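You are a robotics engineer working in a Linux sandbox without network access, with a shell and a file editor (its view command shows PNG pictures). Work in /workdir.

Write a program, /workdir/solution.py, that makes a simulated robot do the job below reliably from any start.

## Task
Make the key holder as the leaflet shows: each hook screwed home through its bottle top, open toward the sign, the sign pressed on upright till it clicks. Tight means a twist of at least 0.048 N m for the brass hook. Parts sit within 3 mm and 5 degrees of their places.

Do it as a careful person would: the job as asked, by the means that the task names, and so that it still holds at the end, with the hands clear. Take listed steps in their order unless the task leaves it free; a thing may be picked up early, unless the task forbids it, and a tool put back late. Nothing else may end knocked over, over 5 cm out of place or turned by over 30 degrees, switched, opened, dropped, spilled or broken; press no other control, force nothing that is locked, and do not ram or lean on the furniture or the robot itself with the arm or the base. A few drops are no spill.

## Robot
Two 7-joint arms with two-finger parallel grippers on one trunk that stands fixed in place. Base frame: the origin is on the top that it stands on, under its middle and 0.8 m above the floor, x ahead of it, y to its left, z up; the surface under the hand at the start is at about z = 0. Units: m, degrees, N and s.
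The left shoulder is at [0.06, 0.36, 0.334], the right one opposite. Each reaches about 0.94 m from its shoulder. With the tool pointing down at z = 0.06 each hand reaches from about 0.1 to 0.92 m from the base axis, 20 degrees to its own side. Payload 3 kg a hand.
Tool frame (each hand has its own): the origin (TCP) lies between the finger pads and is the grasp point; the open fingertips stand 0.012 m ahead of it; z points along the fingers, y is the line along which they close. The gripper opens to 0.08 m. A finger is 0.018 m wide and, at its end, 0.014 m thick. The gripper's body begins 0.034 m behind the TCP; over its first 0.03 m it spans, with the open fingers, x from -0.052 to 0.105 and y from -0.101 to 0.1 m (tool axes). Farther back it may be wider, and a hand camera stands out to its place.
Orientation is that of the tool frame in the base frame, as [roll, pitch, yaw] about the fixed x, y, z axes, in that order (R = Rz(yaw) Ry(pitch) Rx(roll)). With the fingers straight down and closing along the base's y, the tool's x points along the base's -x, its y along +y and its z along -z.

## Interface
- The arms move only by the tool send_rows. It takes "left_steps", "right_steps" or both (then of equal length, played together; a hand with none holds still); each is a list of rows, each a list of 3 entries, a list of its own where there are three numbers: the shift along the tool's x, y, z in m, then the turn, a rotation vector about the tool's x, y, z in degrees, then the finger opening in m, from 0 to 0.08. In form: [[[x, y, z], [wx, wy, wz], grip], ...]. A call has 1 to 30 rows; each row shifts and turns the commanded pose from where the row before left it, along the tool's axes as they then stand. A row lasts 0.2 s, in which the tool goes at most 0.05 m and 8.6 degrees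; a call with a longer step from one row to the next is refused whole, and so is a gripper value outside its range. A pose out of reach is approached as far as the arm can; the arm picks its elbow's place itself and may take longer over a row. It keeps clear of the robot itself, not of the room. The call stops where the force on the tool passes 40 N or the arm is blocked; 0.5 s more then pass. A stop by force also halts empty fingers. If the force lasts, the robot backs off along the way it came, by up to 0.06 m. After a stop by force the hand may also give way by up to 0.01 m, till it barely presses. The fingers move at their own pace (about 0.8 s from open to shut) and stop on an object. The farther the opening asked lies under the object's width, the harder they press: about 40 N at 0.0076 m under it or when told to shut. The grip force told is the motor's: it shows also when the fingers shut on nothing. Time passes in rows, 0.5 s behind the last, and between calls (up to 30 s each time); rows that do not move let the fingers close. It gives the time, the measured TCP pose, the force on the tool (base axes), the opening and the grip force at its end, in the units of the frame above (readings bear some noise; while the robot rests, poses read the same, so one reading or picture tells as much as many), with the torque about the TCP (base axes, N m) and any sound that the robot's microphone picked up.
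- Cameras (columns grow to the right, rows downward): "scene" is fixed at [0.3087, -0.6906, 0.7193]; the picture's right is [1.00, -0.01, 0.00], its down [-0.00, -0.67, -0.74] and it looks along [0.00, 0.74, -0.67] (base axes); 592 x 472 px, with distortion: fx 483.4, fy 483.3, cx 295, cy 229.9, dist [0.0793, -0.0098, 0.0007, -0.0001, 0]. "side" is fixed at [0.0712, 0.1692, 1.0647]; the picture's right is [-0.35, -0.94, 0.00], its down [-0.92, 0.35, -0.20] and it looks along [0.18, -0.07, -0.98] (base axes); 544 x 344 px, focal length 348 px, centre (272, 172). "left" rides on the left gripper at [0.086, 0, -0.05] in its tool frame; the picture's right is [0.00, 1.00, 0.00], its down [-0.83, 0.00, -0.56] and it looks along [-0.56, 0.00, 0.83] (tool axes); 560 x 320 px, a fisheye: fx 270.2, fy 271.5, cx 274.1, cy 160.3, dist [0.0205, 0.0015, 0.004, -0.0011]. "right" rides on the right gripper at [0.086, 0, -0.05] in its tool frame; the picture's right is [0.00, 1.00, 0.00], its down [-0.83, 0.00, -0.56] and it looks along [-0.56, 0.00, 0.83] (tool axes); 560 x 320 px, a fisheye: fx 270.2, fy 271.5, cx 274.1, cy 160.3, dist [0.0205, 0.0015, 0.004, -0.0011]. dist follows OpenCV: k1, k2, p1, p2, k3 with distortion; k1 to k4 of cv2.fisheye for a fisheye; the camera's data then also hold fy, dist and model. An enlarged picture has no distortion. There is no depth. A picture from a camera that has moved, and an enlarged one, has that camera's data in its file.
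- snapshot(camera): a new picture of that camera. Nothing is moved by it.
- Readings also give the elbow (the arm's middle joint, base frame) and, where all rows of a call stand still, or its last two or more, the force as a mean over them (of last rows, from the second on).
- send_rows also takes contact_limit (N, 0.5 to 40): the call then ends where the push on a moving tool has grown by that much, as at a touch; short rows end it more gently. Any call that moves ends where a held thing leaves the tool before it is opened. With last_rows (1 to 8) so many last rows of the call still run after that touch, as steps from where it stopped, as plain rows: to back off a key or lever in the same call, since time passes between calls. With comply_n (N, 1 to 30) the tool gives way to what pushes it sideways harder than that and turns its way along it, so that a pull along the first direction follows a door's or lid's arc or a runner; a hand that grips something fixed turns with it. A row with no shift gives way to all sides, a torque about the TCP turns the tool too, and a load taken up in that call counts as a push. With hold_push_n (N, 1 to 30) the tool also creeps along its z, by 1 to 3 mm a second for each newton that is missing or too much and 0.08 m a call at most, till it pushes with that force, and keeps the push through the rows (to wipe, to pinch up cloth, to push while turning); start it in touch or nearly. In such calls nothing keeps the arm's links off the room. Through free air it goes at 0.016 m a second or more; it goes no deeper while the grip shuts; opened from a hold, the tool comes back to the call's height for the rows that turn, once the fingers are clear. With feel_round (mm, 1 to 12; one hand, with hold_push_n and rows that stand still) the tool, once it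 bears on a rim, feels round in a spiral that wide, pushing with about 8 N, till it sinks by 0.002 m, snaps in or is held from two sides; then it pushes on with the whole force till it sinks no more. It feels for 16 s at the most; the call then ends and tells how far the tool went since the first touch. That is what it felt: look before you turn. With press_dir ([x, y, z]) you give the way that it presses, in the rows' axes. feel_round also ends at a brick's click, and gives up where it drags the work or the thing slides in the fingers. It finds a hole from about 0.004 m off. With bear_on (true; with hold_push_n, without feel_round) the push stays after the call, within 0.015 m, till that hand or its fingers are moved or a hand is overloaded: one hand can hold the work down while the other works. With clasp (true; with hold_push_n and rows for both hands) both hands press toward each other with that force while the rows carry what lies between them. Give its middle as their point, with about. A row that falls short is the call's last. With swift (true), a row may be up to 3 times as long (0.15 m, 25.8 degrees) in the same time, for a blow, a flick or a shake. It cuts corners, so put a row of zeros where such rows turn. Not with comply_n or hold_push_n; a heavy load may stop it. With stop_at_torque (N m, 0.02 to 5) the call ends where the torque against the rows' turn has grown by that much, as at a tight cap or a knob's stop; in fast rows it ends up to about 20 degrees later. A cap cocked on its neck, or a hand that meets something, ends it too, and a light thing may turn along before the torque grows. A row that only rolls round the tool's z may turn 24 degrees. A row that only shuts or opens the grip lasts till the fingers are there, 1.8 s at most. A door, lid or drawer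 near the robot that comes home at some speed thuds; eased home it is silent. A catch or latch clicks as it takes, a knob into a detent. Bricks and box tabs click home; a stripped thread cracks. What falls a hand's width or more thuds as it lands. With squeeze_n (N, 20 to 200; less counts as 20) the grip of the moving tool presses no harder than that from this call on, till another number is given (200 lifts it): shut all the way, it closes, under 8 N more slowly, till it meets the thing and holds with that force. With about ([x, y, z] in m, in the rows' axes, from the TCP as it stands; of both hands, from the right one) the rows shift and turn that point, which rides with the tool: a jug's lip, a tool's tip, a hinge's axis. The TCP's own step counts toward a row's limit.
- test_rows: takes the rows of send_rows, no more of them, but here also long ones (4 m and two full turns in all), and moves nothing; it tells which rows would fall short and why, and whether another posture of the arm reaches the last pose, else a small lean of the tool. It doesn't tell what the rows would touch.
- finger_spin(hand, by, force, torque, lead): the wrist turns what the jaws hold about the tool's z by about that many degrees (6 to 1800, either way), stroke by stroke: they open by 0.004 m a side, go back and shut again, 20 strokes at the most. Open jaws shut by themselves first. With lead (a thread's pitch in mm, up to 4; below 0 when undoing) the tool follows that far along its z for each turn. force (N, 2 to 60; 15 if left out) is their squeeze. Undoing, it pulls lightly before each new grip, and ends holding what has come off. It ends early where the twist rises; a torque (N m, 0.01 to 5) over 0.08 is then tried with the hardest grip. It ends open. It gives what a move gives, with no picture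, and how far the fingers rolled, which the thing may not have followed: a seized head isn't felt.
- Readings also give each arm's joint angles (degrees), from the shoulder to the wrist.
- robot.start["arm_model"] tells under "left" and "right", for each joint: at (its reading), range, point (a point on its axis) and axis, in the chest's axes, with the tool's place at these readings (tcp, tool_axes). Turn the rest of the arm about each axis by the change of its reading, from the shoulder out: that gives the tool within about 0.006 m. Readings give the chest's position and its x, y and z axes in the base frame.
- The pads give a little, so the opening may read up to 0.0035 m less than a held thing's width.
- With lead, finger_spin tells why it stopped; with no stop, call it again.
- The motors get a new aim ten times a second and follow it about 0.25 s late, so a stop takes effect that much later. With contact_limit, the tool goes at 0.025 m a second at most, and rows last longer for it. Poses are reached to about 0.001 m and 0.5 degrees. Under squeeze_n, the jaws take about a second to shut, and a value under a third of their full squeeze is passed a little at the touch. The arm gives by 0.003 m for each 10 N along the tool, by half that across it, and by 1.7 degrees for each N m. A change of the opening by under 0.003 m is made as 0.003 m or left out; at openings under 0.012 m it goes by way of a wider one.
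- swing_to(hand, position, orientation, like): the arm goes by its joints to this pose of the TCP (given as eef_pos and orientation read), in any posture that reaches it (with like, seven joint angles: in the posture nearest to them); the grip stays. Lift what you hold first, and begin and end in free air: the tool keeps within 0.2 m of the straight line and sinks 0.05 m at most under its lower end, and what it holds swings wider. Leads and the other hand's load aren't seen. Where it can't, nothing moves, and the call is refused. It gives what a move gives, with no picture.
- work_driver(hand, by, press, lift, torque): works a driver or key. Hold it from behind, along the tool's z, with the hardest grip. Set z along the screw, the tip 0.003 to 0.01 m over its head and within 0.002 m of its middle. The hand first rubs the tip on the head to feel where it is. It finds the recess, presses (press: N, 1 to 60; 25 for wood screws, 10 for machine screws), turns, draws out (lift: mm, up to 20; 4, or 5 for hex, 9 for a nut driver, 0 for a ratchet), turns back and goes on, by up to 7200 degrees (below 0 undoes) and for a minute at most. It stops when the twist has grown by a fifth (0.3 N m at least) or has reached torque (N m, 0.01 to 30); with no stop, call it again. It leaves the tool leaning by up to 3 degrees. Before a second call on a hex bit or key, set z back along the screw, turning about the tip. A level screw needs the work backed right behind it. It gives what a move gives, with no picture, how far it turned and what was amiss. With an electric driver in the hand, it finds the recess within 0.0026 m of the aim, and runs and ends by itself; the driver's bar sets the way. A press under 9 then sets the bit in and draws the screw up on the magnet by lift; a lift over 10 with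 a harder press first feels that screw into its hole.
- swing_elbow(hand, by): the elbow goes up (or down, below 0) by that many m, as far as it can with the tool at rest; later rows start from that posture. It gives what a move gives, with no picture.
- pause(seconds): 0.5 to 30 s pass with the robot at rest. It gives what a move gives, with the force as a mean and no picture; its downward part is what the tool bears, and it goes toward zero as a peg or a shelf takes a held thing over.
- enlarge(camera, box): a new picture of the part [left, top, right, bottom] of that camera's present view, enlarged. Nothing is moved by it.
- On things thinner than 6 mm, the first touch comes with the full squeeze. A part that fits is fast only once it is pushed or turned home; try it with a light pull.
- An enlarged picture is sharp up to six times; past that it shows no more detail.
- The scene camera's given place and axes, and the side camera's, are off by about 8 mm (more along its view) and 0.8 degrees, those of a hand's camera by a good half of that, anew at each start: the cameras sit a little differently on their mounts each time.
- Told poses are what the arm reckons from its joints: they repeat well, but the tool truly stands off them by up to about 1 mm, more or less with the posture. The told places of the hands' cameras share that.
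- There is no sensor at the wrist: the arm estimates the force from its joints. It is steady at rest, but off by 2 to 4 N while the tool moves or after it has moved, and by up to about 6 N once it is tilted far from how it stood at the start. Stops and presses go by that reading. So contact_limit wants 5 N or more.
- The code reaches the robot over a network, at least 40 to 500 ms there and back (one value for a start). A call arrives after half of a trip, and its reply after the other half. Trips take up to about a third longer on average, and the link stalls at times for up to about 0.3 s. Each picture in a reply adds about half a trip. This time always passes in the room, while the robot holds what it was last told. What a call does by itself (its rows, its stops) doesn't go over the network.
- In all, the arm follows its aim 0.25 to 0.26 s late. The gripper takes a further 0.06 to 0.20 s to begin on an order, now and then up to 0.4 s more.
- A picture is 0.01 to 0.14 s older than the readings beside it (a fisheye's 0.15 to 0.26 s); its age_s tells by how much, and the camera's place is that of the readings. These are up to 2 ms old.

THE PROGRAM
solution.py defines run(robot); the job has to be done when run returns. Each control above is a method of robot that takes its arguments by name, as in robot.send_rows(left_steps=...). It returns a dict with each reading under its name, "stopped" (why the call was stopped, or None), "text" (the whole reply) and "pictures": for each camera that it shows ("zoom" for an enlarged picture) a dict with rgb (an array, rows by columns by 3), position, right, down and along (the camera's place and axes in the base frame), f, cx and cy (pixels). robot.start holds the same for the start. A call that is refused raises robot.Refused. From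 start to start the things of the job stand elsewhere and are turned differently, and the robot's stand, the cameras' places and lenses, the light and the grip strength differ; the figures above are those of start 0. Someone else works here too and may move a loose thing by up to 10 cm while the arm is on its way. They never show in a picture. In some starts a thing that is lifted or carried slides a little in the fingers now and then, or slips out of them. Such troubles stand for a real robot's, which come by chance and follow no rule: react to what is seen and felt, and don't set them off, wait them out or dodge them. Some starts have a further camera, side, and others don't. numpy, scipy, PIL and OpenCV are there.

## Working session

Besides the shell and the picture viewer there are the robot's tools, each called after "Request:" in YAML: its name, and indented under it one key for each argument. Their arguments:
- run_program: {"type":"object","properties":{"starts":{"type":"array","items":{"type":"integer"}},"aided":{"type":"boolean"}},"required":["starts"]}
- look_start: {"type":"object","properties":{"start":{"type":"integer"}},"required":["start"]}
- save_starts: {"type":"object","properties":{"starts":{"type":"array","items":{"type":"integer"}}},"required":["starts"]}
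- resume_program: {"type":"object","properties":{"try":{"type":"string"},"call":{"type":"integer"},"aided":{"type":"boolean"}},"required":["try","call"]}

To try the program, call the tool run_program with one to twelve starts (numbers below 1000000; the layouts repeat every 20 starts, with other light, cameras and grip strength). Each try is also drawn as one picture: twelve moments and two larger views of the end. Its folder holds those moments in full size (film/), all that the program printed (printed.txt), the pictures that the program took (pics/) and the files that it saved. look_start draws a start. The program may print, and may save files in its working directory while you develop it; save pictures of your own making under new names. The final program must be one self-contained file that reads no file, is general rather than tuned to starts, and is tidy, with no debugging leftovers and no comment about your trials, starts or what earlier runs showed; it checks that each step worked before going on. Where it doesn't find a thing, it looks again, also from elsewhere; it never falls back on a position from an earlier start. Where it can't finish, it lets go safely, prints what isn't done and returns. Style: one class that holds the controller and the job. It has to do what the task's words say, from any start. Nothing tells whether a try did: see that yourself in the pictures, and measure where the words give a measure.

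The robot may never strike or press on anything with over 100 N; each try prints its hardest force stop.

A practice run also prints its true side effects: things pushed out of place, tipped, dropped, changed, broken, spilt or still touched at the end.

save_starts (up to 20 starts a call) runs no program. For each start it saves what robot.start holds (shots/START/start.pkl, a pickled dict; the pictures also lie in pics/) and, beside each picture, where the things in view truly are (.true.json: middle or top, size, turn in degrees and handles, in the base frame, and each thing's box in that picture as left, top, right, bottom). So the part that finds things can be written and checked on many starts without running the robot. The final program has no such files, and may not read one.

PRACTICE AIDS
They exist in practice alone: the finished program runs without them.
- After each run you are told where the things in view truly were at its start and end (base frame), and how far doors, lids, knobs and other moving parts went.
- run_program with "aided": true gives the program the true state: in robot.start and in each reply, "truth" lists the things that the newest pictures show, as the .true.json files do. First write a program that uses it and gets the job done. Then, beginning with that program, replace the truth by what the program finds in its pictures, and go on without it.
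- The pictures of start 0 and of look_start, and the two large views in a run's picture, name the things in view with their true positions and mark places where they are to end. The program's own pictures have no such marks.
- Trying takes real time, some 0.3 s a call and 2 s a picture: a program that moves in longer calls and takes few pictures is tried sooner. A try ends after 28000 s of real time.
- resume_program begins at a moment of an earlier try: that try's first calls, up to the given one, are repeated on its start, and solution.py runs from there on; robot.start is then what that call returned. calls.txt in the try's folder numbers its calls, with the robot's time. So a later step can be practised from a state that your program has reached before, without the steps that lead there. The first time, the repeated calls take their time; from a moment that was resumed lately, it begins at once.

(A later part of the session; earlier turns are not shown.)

View /workdir/tmp/a.png

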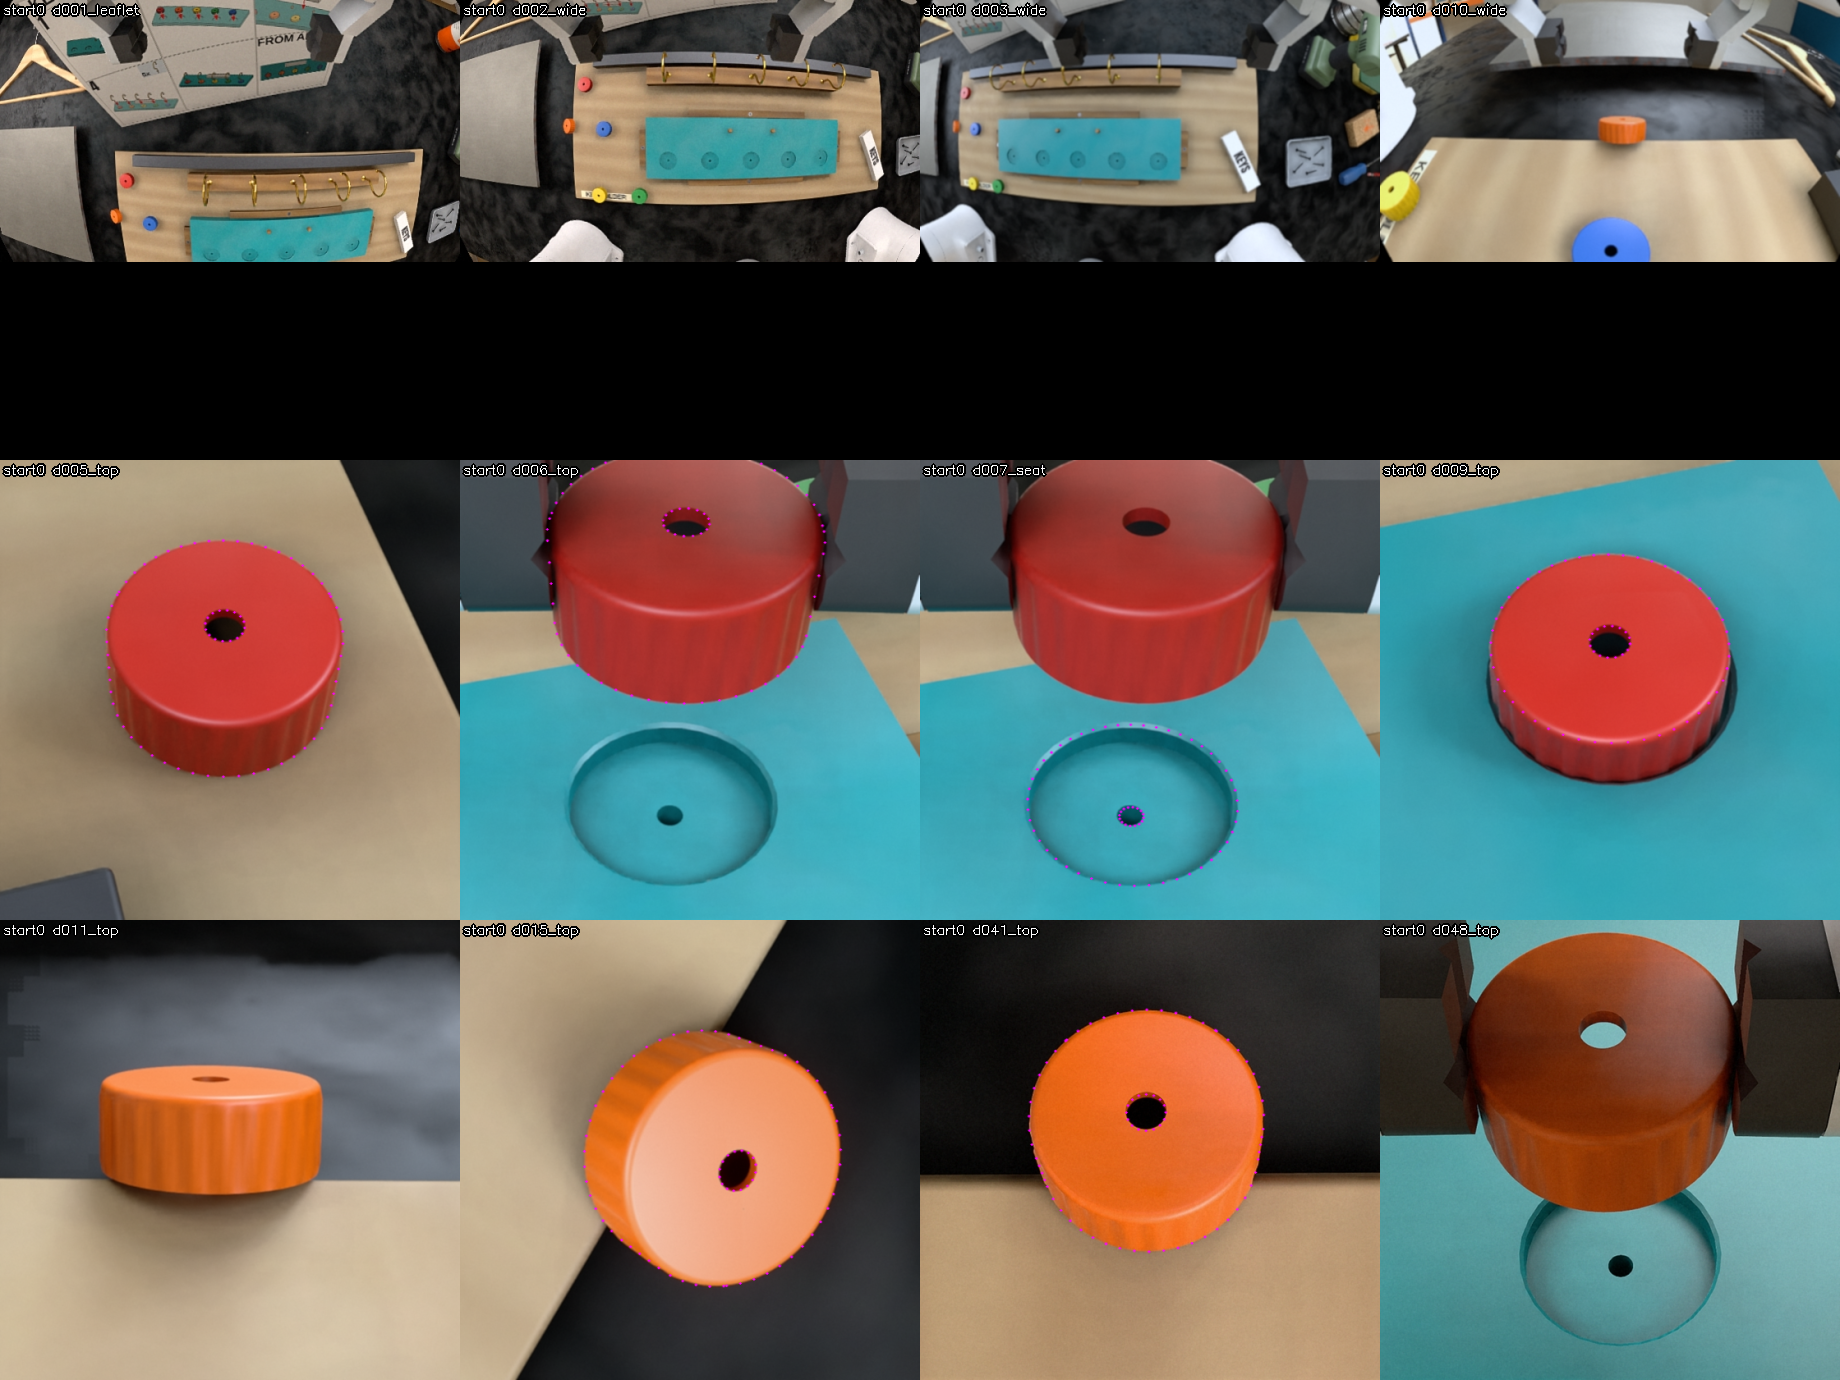

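View /workdir/runs/016_start0/film.png

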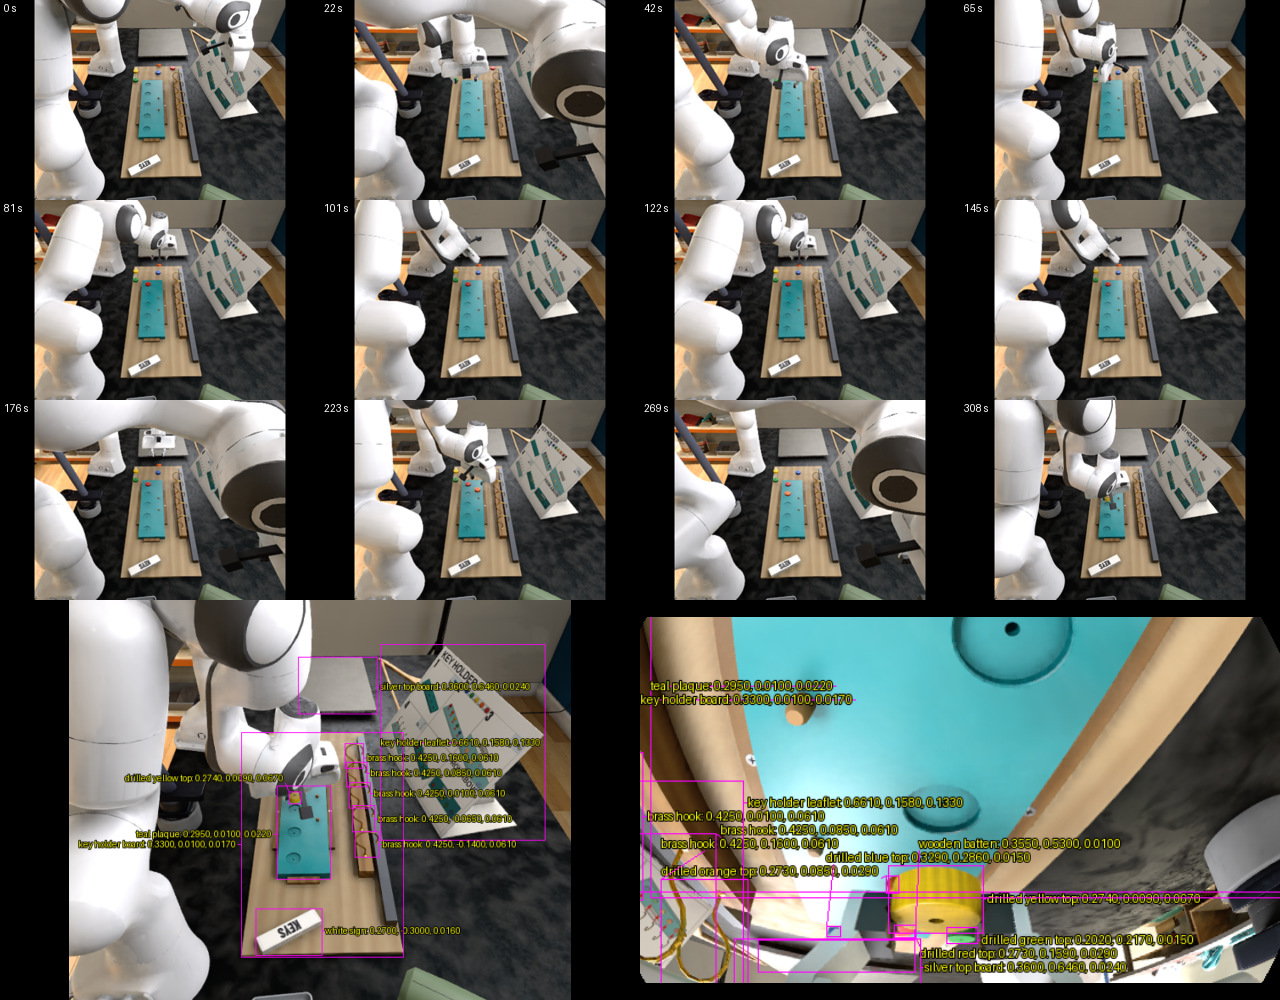

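```bash
cd /workdir && cat src/a_head.py src/b_control.py
```

```text
"""Makes the key holder: tops into their seats, the sign onto its pegs, the hooks screwed home.

Poses are 4 x 4 matrices, lengths are metres and angles degrees. The plaque's frame lies on the
table under its middle, with x toward the hook rack and y toward the red seat.
"""
import cv2
import numpy as np
from scipy.optimize import least_squares
from scipy.spatial.transform import Rotation

MM = 0.001
UP = np.array([0.0, 0.0, 1.0])

# The arms: side of the trunk, and the turn that the last joint allows, counted from straight out.
SIDE = {'left': 1, 'right': -1}
WRIST_RANGE = {'left': (-29, 299), 'right': (61, 389)}
WRIST_BACK, WRIST_ASIDE = 0.207, 0.088
ARM_SPAN = (0.24, 0.70)
PARK_OUT, PARK_HEIGHT = 0.45, 0.38
FINGERTIP = 0.012
GAP = 0.038

# Solids as (x from, x to, y from, y to, z from, z to): the hand in the tool's frame, ...
HAND = [(-0.026, 0.026, -0.102, 0.102, -0.105, -0.034), (-0.052, -0.026, -0.015, 0.015, -0.064, -0.034),
        (0.026, 0.108, -0.025, 0.025, -0.075, -0.034)]
FOREARM = (-0.06, 0.06, -0.06, 0.06, -0.30, -0.12)
# ... the camera mast in the base frame, and in the plaque's frame the board with what is fixed on it ...
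MAST = (-0.2, 0.07, -0.1, 0.1, 0.0, 1.0)
BOARD = (-0.11, 0.18, -0.35, 0.35, 0.0, 0.009)
PLAQUE = (-0.055, 0.055, -0.19, 0.19, 0.009, 0.027)
RACK = (0.115, 0.145, -0.19, 0.19, 0.009, 0.032)
FITTINGS = [(-0.068, 0.068, -0.11, 0.11, 0.009, 0.018), (-0.033, 0.033, -0.203, 0.203, 0.009, 0.018),
            (0.152, 0.172, -0.295, 0.295, 0.009, 0.033), (0.028, 0.036, 0.036, 0.044, 0.027, 0.035),
            (0.028, 0.036, -0.044, -0.036, 0.027, 0.035), RACK]
# ... and the room left to the tools and other things on either side of the board.
KEEP_OUT = [(0.09, 0.7, -1.0, -0.46, 0.0, 0.23), (-0.11, 0.09, -1.0, -0.48, 0.0, 0.035),
            (-0.15, 0.7, 0.45, 1.0, 0.0, 0.035)]
# The leaflet, from the middle of its foot, and how far it leans back.
LEAFLET, LEAFLET_LEAN = (-0.005, 0.3, -0.23, 0.23, -0.1, 0.315), 28

# The leaflet's order of the tops, with each one's hue, the leeway of that hue and its least saturation.
TOPS = {'red': (3, 11, 0.35), 'orange': (21, 7, 0.5), 'yellow': (49, 8, 0.45),
        'green': (126, 22, 0.3), 'blue': (219, 16, 0.3)}
TEAL = (178, 16, 0.25)
SEAT_X, SEAT_PITCH, SEAT_FLOOR, SEAT_RADIUS, PILOT_RADIUS = -0.022, 0.075, 0.023, 0.016, 0.0019
TOP_RADIUS, TOP_HEIGHT, TOP_HOLE, TOP_GRIP = 0.015, 0.012, 0.0025, 0.0173
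TOP_PROFILE = [(0.015, 0.0), (0.015, 0.0110), (0.0147, 0.0117), (0.0140, 0.012)]

SIGN = (-0.06, 0.06, -0.015, 0.015, 0.0, 0.014)
SIGN_X, SIGN_GRIP = 0.032, 0.016
PEG_Y = 0.04
PEG_PROFILE = [(0.004, 0.0), (0.004, 0.006), (0.00275, 0.008)]
LETTERS = [np.array(outline) * MM for outline in (
    [(-20.5, 10.3), (-20.5, -10.2), (-16.4, -10.2), (-16.4, -0.6), (-14.3, -10.2), (-10.2, -10.2), (-12.8, 0.9),
     (-10.5, 10.3), (-14.6, 10.3), (-16.4, 2.4), (-16.4, 10.3)],
    [(-9.3, 10.3), (-9.3, -10.2), (-0.9, -10.2), (-0.9, -6.2), (-5.2, -6.2), (-5.2, -1.5), (-1.3, -1.5), (-1.3, 2.4),
     (-5.2, 2.4), (-5.2, 6.3), (-1.1, 6.3), (-1.1, 10.3)],
    [(-0.2, 10.3), (2.9, -3.3), (2.9, -10.2), (6.7, -10.2), (6.7, -3.3), (9.9, 10.3), (5.9, 10.3), (4.8, 3.6),
     (3.7, 10.3)],
    [(15.4, 10.5), (12.8, 10.0), (11.4, 8.8), (10.6, 6.8), (10.7, 4.0), (11.7, 1.6), (15.9, -2.8), (16.5, -4.3),
     (16.4, -6.2), (15.5, -6.9), (14.5, -6.1), (14.5, -2.6), (10.6, -2.6), (10.7, -6.0), (11.3, -8.3), (13.0, -9.9),
     (15.7, -10.5), (18.3, -9.9), (19.7, -8.5), (20.5, -5.9), (20.5, -2.8), (19.4, -0.2), (15.2, 4.1), (14.4, 5.9),
     (15.3, 7.0), (16.3, 6.3), (16.4, 4.4), (20.4, 4.4), (20.2, 6.9), (19.4, 8.8), (17.8, 10.1)])]

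# A hook, from the top of its loop down.
RACK_X, HOOK_RACKED = 0.13, 0.108
HOOK_LOOP = (-0.025, 0.025, -0.005, 0.005, -0.046, 0.002)
HOOK_SHANK = (-0.005, 0.005, -0.005, 0.005, -0.096, -0.046)


class KeyHolder:
    """The controller of the two arms and their cameras, and the job that is done with them."""

    def __init__(self, robot):
        self.robot = robot
        self.reading = dict(robot.start)
        chest = np.array(robot.start['chest position'])
        self.shoulder = {hand: chest + robot.start['arm_model'][hand]['point'][0] for hand in SIDE}
        self.aim = {hand: self.measured(hand) for hand in SIDE}
        self.opening = dict.fromkeys(SIDE, 0.08)
        self.lens = {hand: robot.start['pictures'][hand] for hand in SIDE}
        self.mount = {hand: self.between(self.aim[hand], self.told_camera(self.lens[hand])) for hand in SIDE}
        self.mount_error = {hand: np.eye(4) for hand in SIDE}
        self.hand = None
        self.held = None
        self.plaque = None
        self.leaflet = None
        self.parts = {}
        self.loose = [*TOPS, 'sign']
        self.clicked = False

    # ---- Geometry ----

    @staticmethod
    def pose(shift=(0, 0, 0), turn=(0, 0, 0)):
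        pose = np.eye(4)
        pose[:3, :3] = Rotation.from_rotvec(np.array(turn, float), degrees=True).as_matrix()
        pose[:3, 3] = shift
        return pose

    @staticmethod
    def turn_of(pose):
        return Rotation.from_matrix(pose[:3, :3]).as_rotvec(degrees=True)

    @staticmethod
    def between(start, end):
        return np.linalg.inv(start) @ end

    @staticmethod
    def carry(pose, points):
        return np.asarray(points, float) @ pose[:3, :3].T + pose[:3, 3]

    @staticmethod
    def tilt_of(pose):
        return np.degrees(np.arccos(min(1.0, abs(pose[2, 2]))))

    @staticmethod
    def heading_of(pose):
        return np.degrees(np.arctan2(pose[1, 0], pose[0, 0]))

    @staticmethod
    def wrapped(angle, middle=0.0):
        return (angle - middle + 180) % 360 - 180 + middle

    @staticmethod
    def ring(radius, height=0.0, count=48):
        angles = np.arange(count) * 2 * np.pi / count
        return np.c_[radius * np.cos(angles), radius * np.sin(angles), np.full(count, height)]

    @staticmethod
    def filled(solid, spacing):
        spans = [np.linspace(low, high, int(np.ceil((high - low) / spacing)) + 1)
                 for low, high in np.reshape(solid, (3, 2))]
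        return np.stack(np.meshgrid(*spans), -1).reshape(-1, 3)

    def raised(self, pose, height):
        return self.pose(height * UP) @ pose

    def backed(self, tool, distance):
        return tool @ self.pose((0, 0, -distance))

    def downward(self, point, heading, lean=0.0):
        """The tool pointing down at a point, its camera toward a heading, leant about its closing line."""
        return self.pose(point, heading * UP) @ self.pose(turn=(180, 0, 0)) @ self.pose(turn=(0, lean, 0))

    def swing(self, axis, onto=UP):
        """The shortest turn that takes the direction onto to the direction axis."""
        hinge = np.cross(onto, axis)
        sine = np.linalg.norm(hinge)
        return hinge / max(sine, 1e-9) * np.degrees(np.arctan2(sine, onto @ axis))

    # ---- Reach and room ----

    def wrist(self, hand, tool):
        """How far the wrist is from the shoulder, and the last joint's turn, for a pose of the tool."""
        along = tool[:3, 2]
        flange = tool[:3, 3] - WRIST_BACK * along - self.shoulder[hand]
        outward = flange - (flange @ along) * along
        outward /= np.linalg.norm(outward)
        turn = np.degrees(np.arctan2(-tool[:3, 0] @ np.cross(along, outward), tool[:3, 0] @ outward))
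        return np.linalg.norm(flange - WRIST_ASIDE * outward), self.wrapped(turn, np.mean(WRIST_RANGE[hand]))

    def strain(self, hand, tool):
        """Zero for a pose in easy reach, one at the edge of the arm's range, infinite beyond it."""
        span, turn = self.wrist(hand, tool)
        low, high = WRIST_RANGE[hand]
        spare = min((span - ARM_SPAN[0]) / 0.05, (ARM_SPAN[1] - span) / 0.03,
                    (min(turn - low, high - turn) - 10 - self.tilt_of(tool) / 2) / 25)
        return max(0.0, 1 - spare) if spare >= 0 else np.inf

    def obstacles(self, but=None):
        """All that stands in the way, as frame, solid and the rounding of its upright edges."""
        found = [(np.eye(4), MAST, 0.0), (np.eye(4), (-1, 2, -2, 2, -1, 0.0 if self.plaque is not None else 0.28), 0.0)]
        if self.plaque is not None:
            found += [(self.plaque, solid, 0.0) for solid in [BOARD, PLAQUE] + FITTINGS + KEEP_OUT]
            found.append((self.leaflet @ self.pose(turn=(0, LEAFLET_LEAN, 0)), LEAFLET, 0.0))
        for name, pose in self.parts.items():
            if name != but and not (self.held and self.held[0] == name):
                found += [(pose, solid, rounding) for solid, rounding in self.shape(name)]
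        frames = np.linalg.inv(np.array([frame for frame, _, _ in found]))
        solids = np.array([solid for _, solid, _ in found]).reshape(-1, 3, 2)
        frames[:, :3, 3] -= solids.mean(2)
        return frames, np.diff(solids)[..., 0] / 2, np.array([rounding for _, _, rounding in found])

    @staticmethod
    def shape(name):
        if name in TOPS:
            return [((-TOP_RADIUS, TOP_RADIUS, -TOP_RADIUS, TOP_RADIUS, 0.0, TOP_HEIGHT), TOP_RADIUS)]
        return [(SIGN, 0.0)] if name == 'sign' else [(HOOK_LOOP, 0.0), (HOOK_SHANK, 0.0)]

    def body(self, opening, load=None):
        """Points that fill the hand, and the part that it holds, in the tool's frame."""
        half = opening / 2
        finger = np.vstack([self.filled((-0.009, 0.009, half, half + 0.0145, -0.004, FINGERTIP), 0.006),
                            self.filled((-0.01, 0.01, half + 0.006, half + 0.027, -0.034, -0.014), 0.011)])
        points = [finger, finger * (1, -1, 1), self.filled(FOREARM, 0.04)]
        points += [self.filled(solid, 0.015) for solid in HAND]
        if load:
            points += [self.carry(load[1], self.filled(solid, 0.012)) for solid, _ in self.shape(load[0])]
        return np.vstack(points)

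    def room(self, pose, points, obstacles):
        """The least distance from points, given in a pose's frame, to the obstacles."""
        frames, halves, roundings = obstacles
        placed = frames @ pose
        beyond = np.abs(points @ placed[:, :3, :3].transpose(0, 2, 1) + placed[:, None, :3, 3]) - halves[:, None]
        flat = np.maximum(beyond[..., :2] + roundings[:, None, None], 0)
        aside = np.maximum(np.hypot(flat[..., 0], flat[..., 1]) - roundings[:, None], 0)
        return np.hypot(aside, np.maximum(beyond[..., 2], 0)).min()

    # ---- Motion ----

    def measured(self, hand):
        pose = self.pose(self.reading[hand + '_eef_pos'])
        pose[:3, :3] = Rotation.from_euler('xyz', self.reading[hand + '_orientation'], degrees=True).as_matrix()
        return pose

    def width(self):
        return self.reading[self.hand + '_width']

    def rows(self, poses):
        steps = [self.between(start, end) for start, end in zip([self.aim[self.hand]] + poses, poses)]
        return [[step[:3, 3].tolist(), self.turn_of(step).tolist(), self.opening[self.hand]] for step in steps]

    def send(self, rows, **options):
        """Plays rows on the working hand. Tells whether a stop that the options ask for ended them."""
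        hand = self.hand
        reply = self.robot.send_rows(**{hand + '_steps': rows}, **options)
        self.reading.update(reply)
        self.clicked |= any(sound in str(reply.get('heard')) for sound in ('snap', 'click'))
        for shift, turn, _ in rows:
            self.aim[hand] = self.aim[hand] @ self.pose(shift, turn)
        short = 'out of reach' in reply['text']
        if reply['stopped'] or short:
            self.aim[hand] = self.measured(hand)
        if self.held and self.width() < self.held[2] / 2:
            name, self.held = self.held[0], None
            self.parts.pop(name, None)
            raise RuntimeError(f'the {self.title(name)} left the fingers')
        if short or (reply['stopped'] and not {'contact_limit', 'stop_at_torque'} & set(options)):
            raise RuntimeError(reply['stopped'] or 'a pose was out of reach')
        return bool(reply['stopped'])

    def follow(self, poses, **options):
        rows = self.rows(poses)
        return any(self.send(rows[first:first + 30], **options) for first in range(0, len(rows), 30))

    def line(self, start, end, pace=0.04):
        shift, turn = end[:3, 3] - start[:3, 3], self.turn_of(self.between(start, end))
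        count = max(1, int(np.ceil(max(np.linalg.norm(shift) / pace, np.linalg.norm(turn) / 8.4))))
        return [self.pose(shift * share) @ start @ self.pose(turn=turn * share)
                for share in np.arange(1, count + 1) / count]

    def move(self, goal, pace=0.04, rest=0, **options):
        return self.follow(self.line(self.aim[self.hand], goal, pace) + [goal] * rest, **options)

    def settle_at(self, goal):
        """Goes to a near pose and takes out what the arm is left off it by."""
        self.move(goal, 0.02, rest=2)
        self.aim[self.hand] = self.measured(self.hand)
        if np.linalg.norm((self.aim[self.hand] - goal)[:3, 3]) > 0.3 * MM:
            self.move(goal, rest=1)

    def set_opening(self, opening, **options):
        self.opening[self.hand] = opening
        self.send([[[0, 0, 0], [0, 0, 0], opening]], **options)

    def sweep(self, start, goal):
        """Poses from start to goal that keep off the shoulder and turn the wrist the way that it can go."""
        shoulder = self.shoulder[self.hand][:2]
        ends = []
        for tool in (start, goal):
            lean = self.swing(-tool[:3, 2])
            out = tool[:2, 3] - shoulder
            heading = self.wrapped(self.heading_of(self.pose(turn=-lean) @ tool),
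                                   np.degrees(np.arctan2(out[1], out[0])) + self.wrist(self.hand, tool)[1])
            ends.append(np.r_[tool[:3, 3], lean, heading, min(0.36, np.linalg.norm(out))])
        change = ends[1] - ends[0]
        count = max(1, int(np.ceil(max(np.linalg.norm(change[:3]) / 0.038, np.linalg.norm(change[3:7]) / 8))))
        poses = []
        for state in np.linspace(ends[0], ends[1], count + 1):
            out = state[:2] - shoulder
            place = shoulder + out * max(1.0, state[7] / np.linalg.norm(out))
            poses.append(self.pose((*place, state[2]), state[3:6]) @ self.downward((0, 0, 0), state[6]))
        return poses

    def route(self, goal):
        """The lowest arch to the goal that clears all obstacles, begun and ended straight up and down."""
        start = self.aim[self.hand]
        poses = self.sweep(start, goal)
        points, obstacles = self.body(max(self.width(), self.opening[self.hand]), self.held), self.obstacles()
        lifts = np.array([next((lift for lift in np.arange(0, 0.4, 0.01)
                                if self.room(self.raised(pose, lift), points, obstacles) > 0.016), 0.0)
                          for pose in poses])
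        arch = lifts.copy()
        for first in range(len(lifts)):
            for last in range(first + 2, len(lifts)):
                chord = np.linspace(lifts[first], lifts[last], last - first + 1)
                arch[first:last + 1] = np.maximum(arch[first:last + 1], chord)
        poses = [self.raised(pose, lift) for pose, lift in zip(poses, arch)]
        poses = [start] + poses[:1] * 2 * int(arch[0] > 0) + poses[1:] + [poses[-1], goal] * int(arch[-1] > 0)
        return [pose for before, after in zip(poses, poses[1:]) for pose in self.line(before, after, 0.048)]

    def reaches(self, poses):
        """Asks the robot whether the working hand can follow these poses."""
        poses = poses[::-1][::len(poses) // 28 + 1][::-1]
        return 'every row is in reach' in self.robot.test_rows(**{self.hand + '_steps': self.rows(poses)})['text']

    def travel(self, goal, opening=None):
        if opening is not None:
            self.opening[self.hand] = opening
        self.follow(self.route(goal) + [goal] * 2)
        self.aim[self.hand] = self.measured(self.hand)

    def park(self):
        if self.hand:
            place = self.shoulder[self.hand] + (PARK_OUT, 0.17 * SIDE[self.hand], 0)
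            self.travel(self.downward((*place[:2], PARK_HEIGHT), 180))
            self.hand = None

    def use(self, hand):
        """Makes this the working hand; the other one waits out of its way."""
        if self.hand != hand:
            self.park()
            self.hand = hand

    def first_in_reach(self, options):
        """Of (cost, hand, poses to pass, ...) the cheapest that the robot says it can follow."""
        options = sorted((option for option in options if option[0] < np.inf), key=lambda option: option[0])
        refusals = dict.fromkeys(SIDE, 0)
        while options:
            option = min(options, key=lambda option: option[0] + 0.15 * refusals[option[1]]
                         + 0.4 * (option[1] != self.hand))
            options = [other for other in options if other is not option]
            self.use(option[1])
            if self.reaches(self.route(option[2][0]) + list(option[2][1:])):
                return option
            refusals[option[1]] += 1
            if sum(refusals.values()) > 40:
                break
        return None
```

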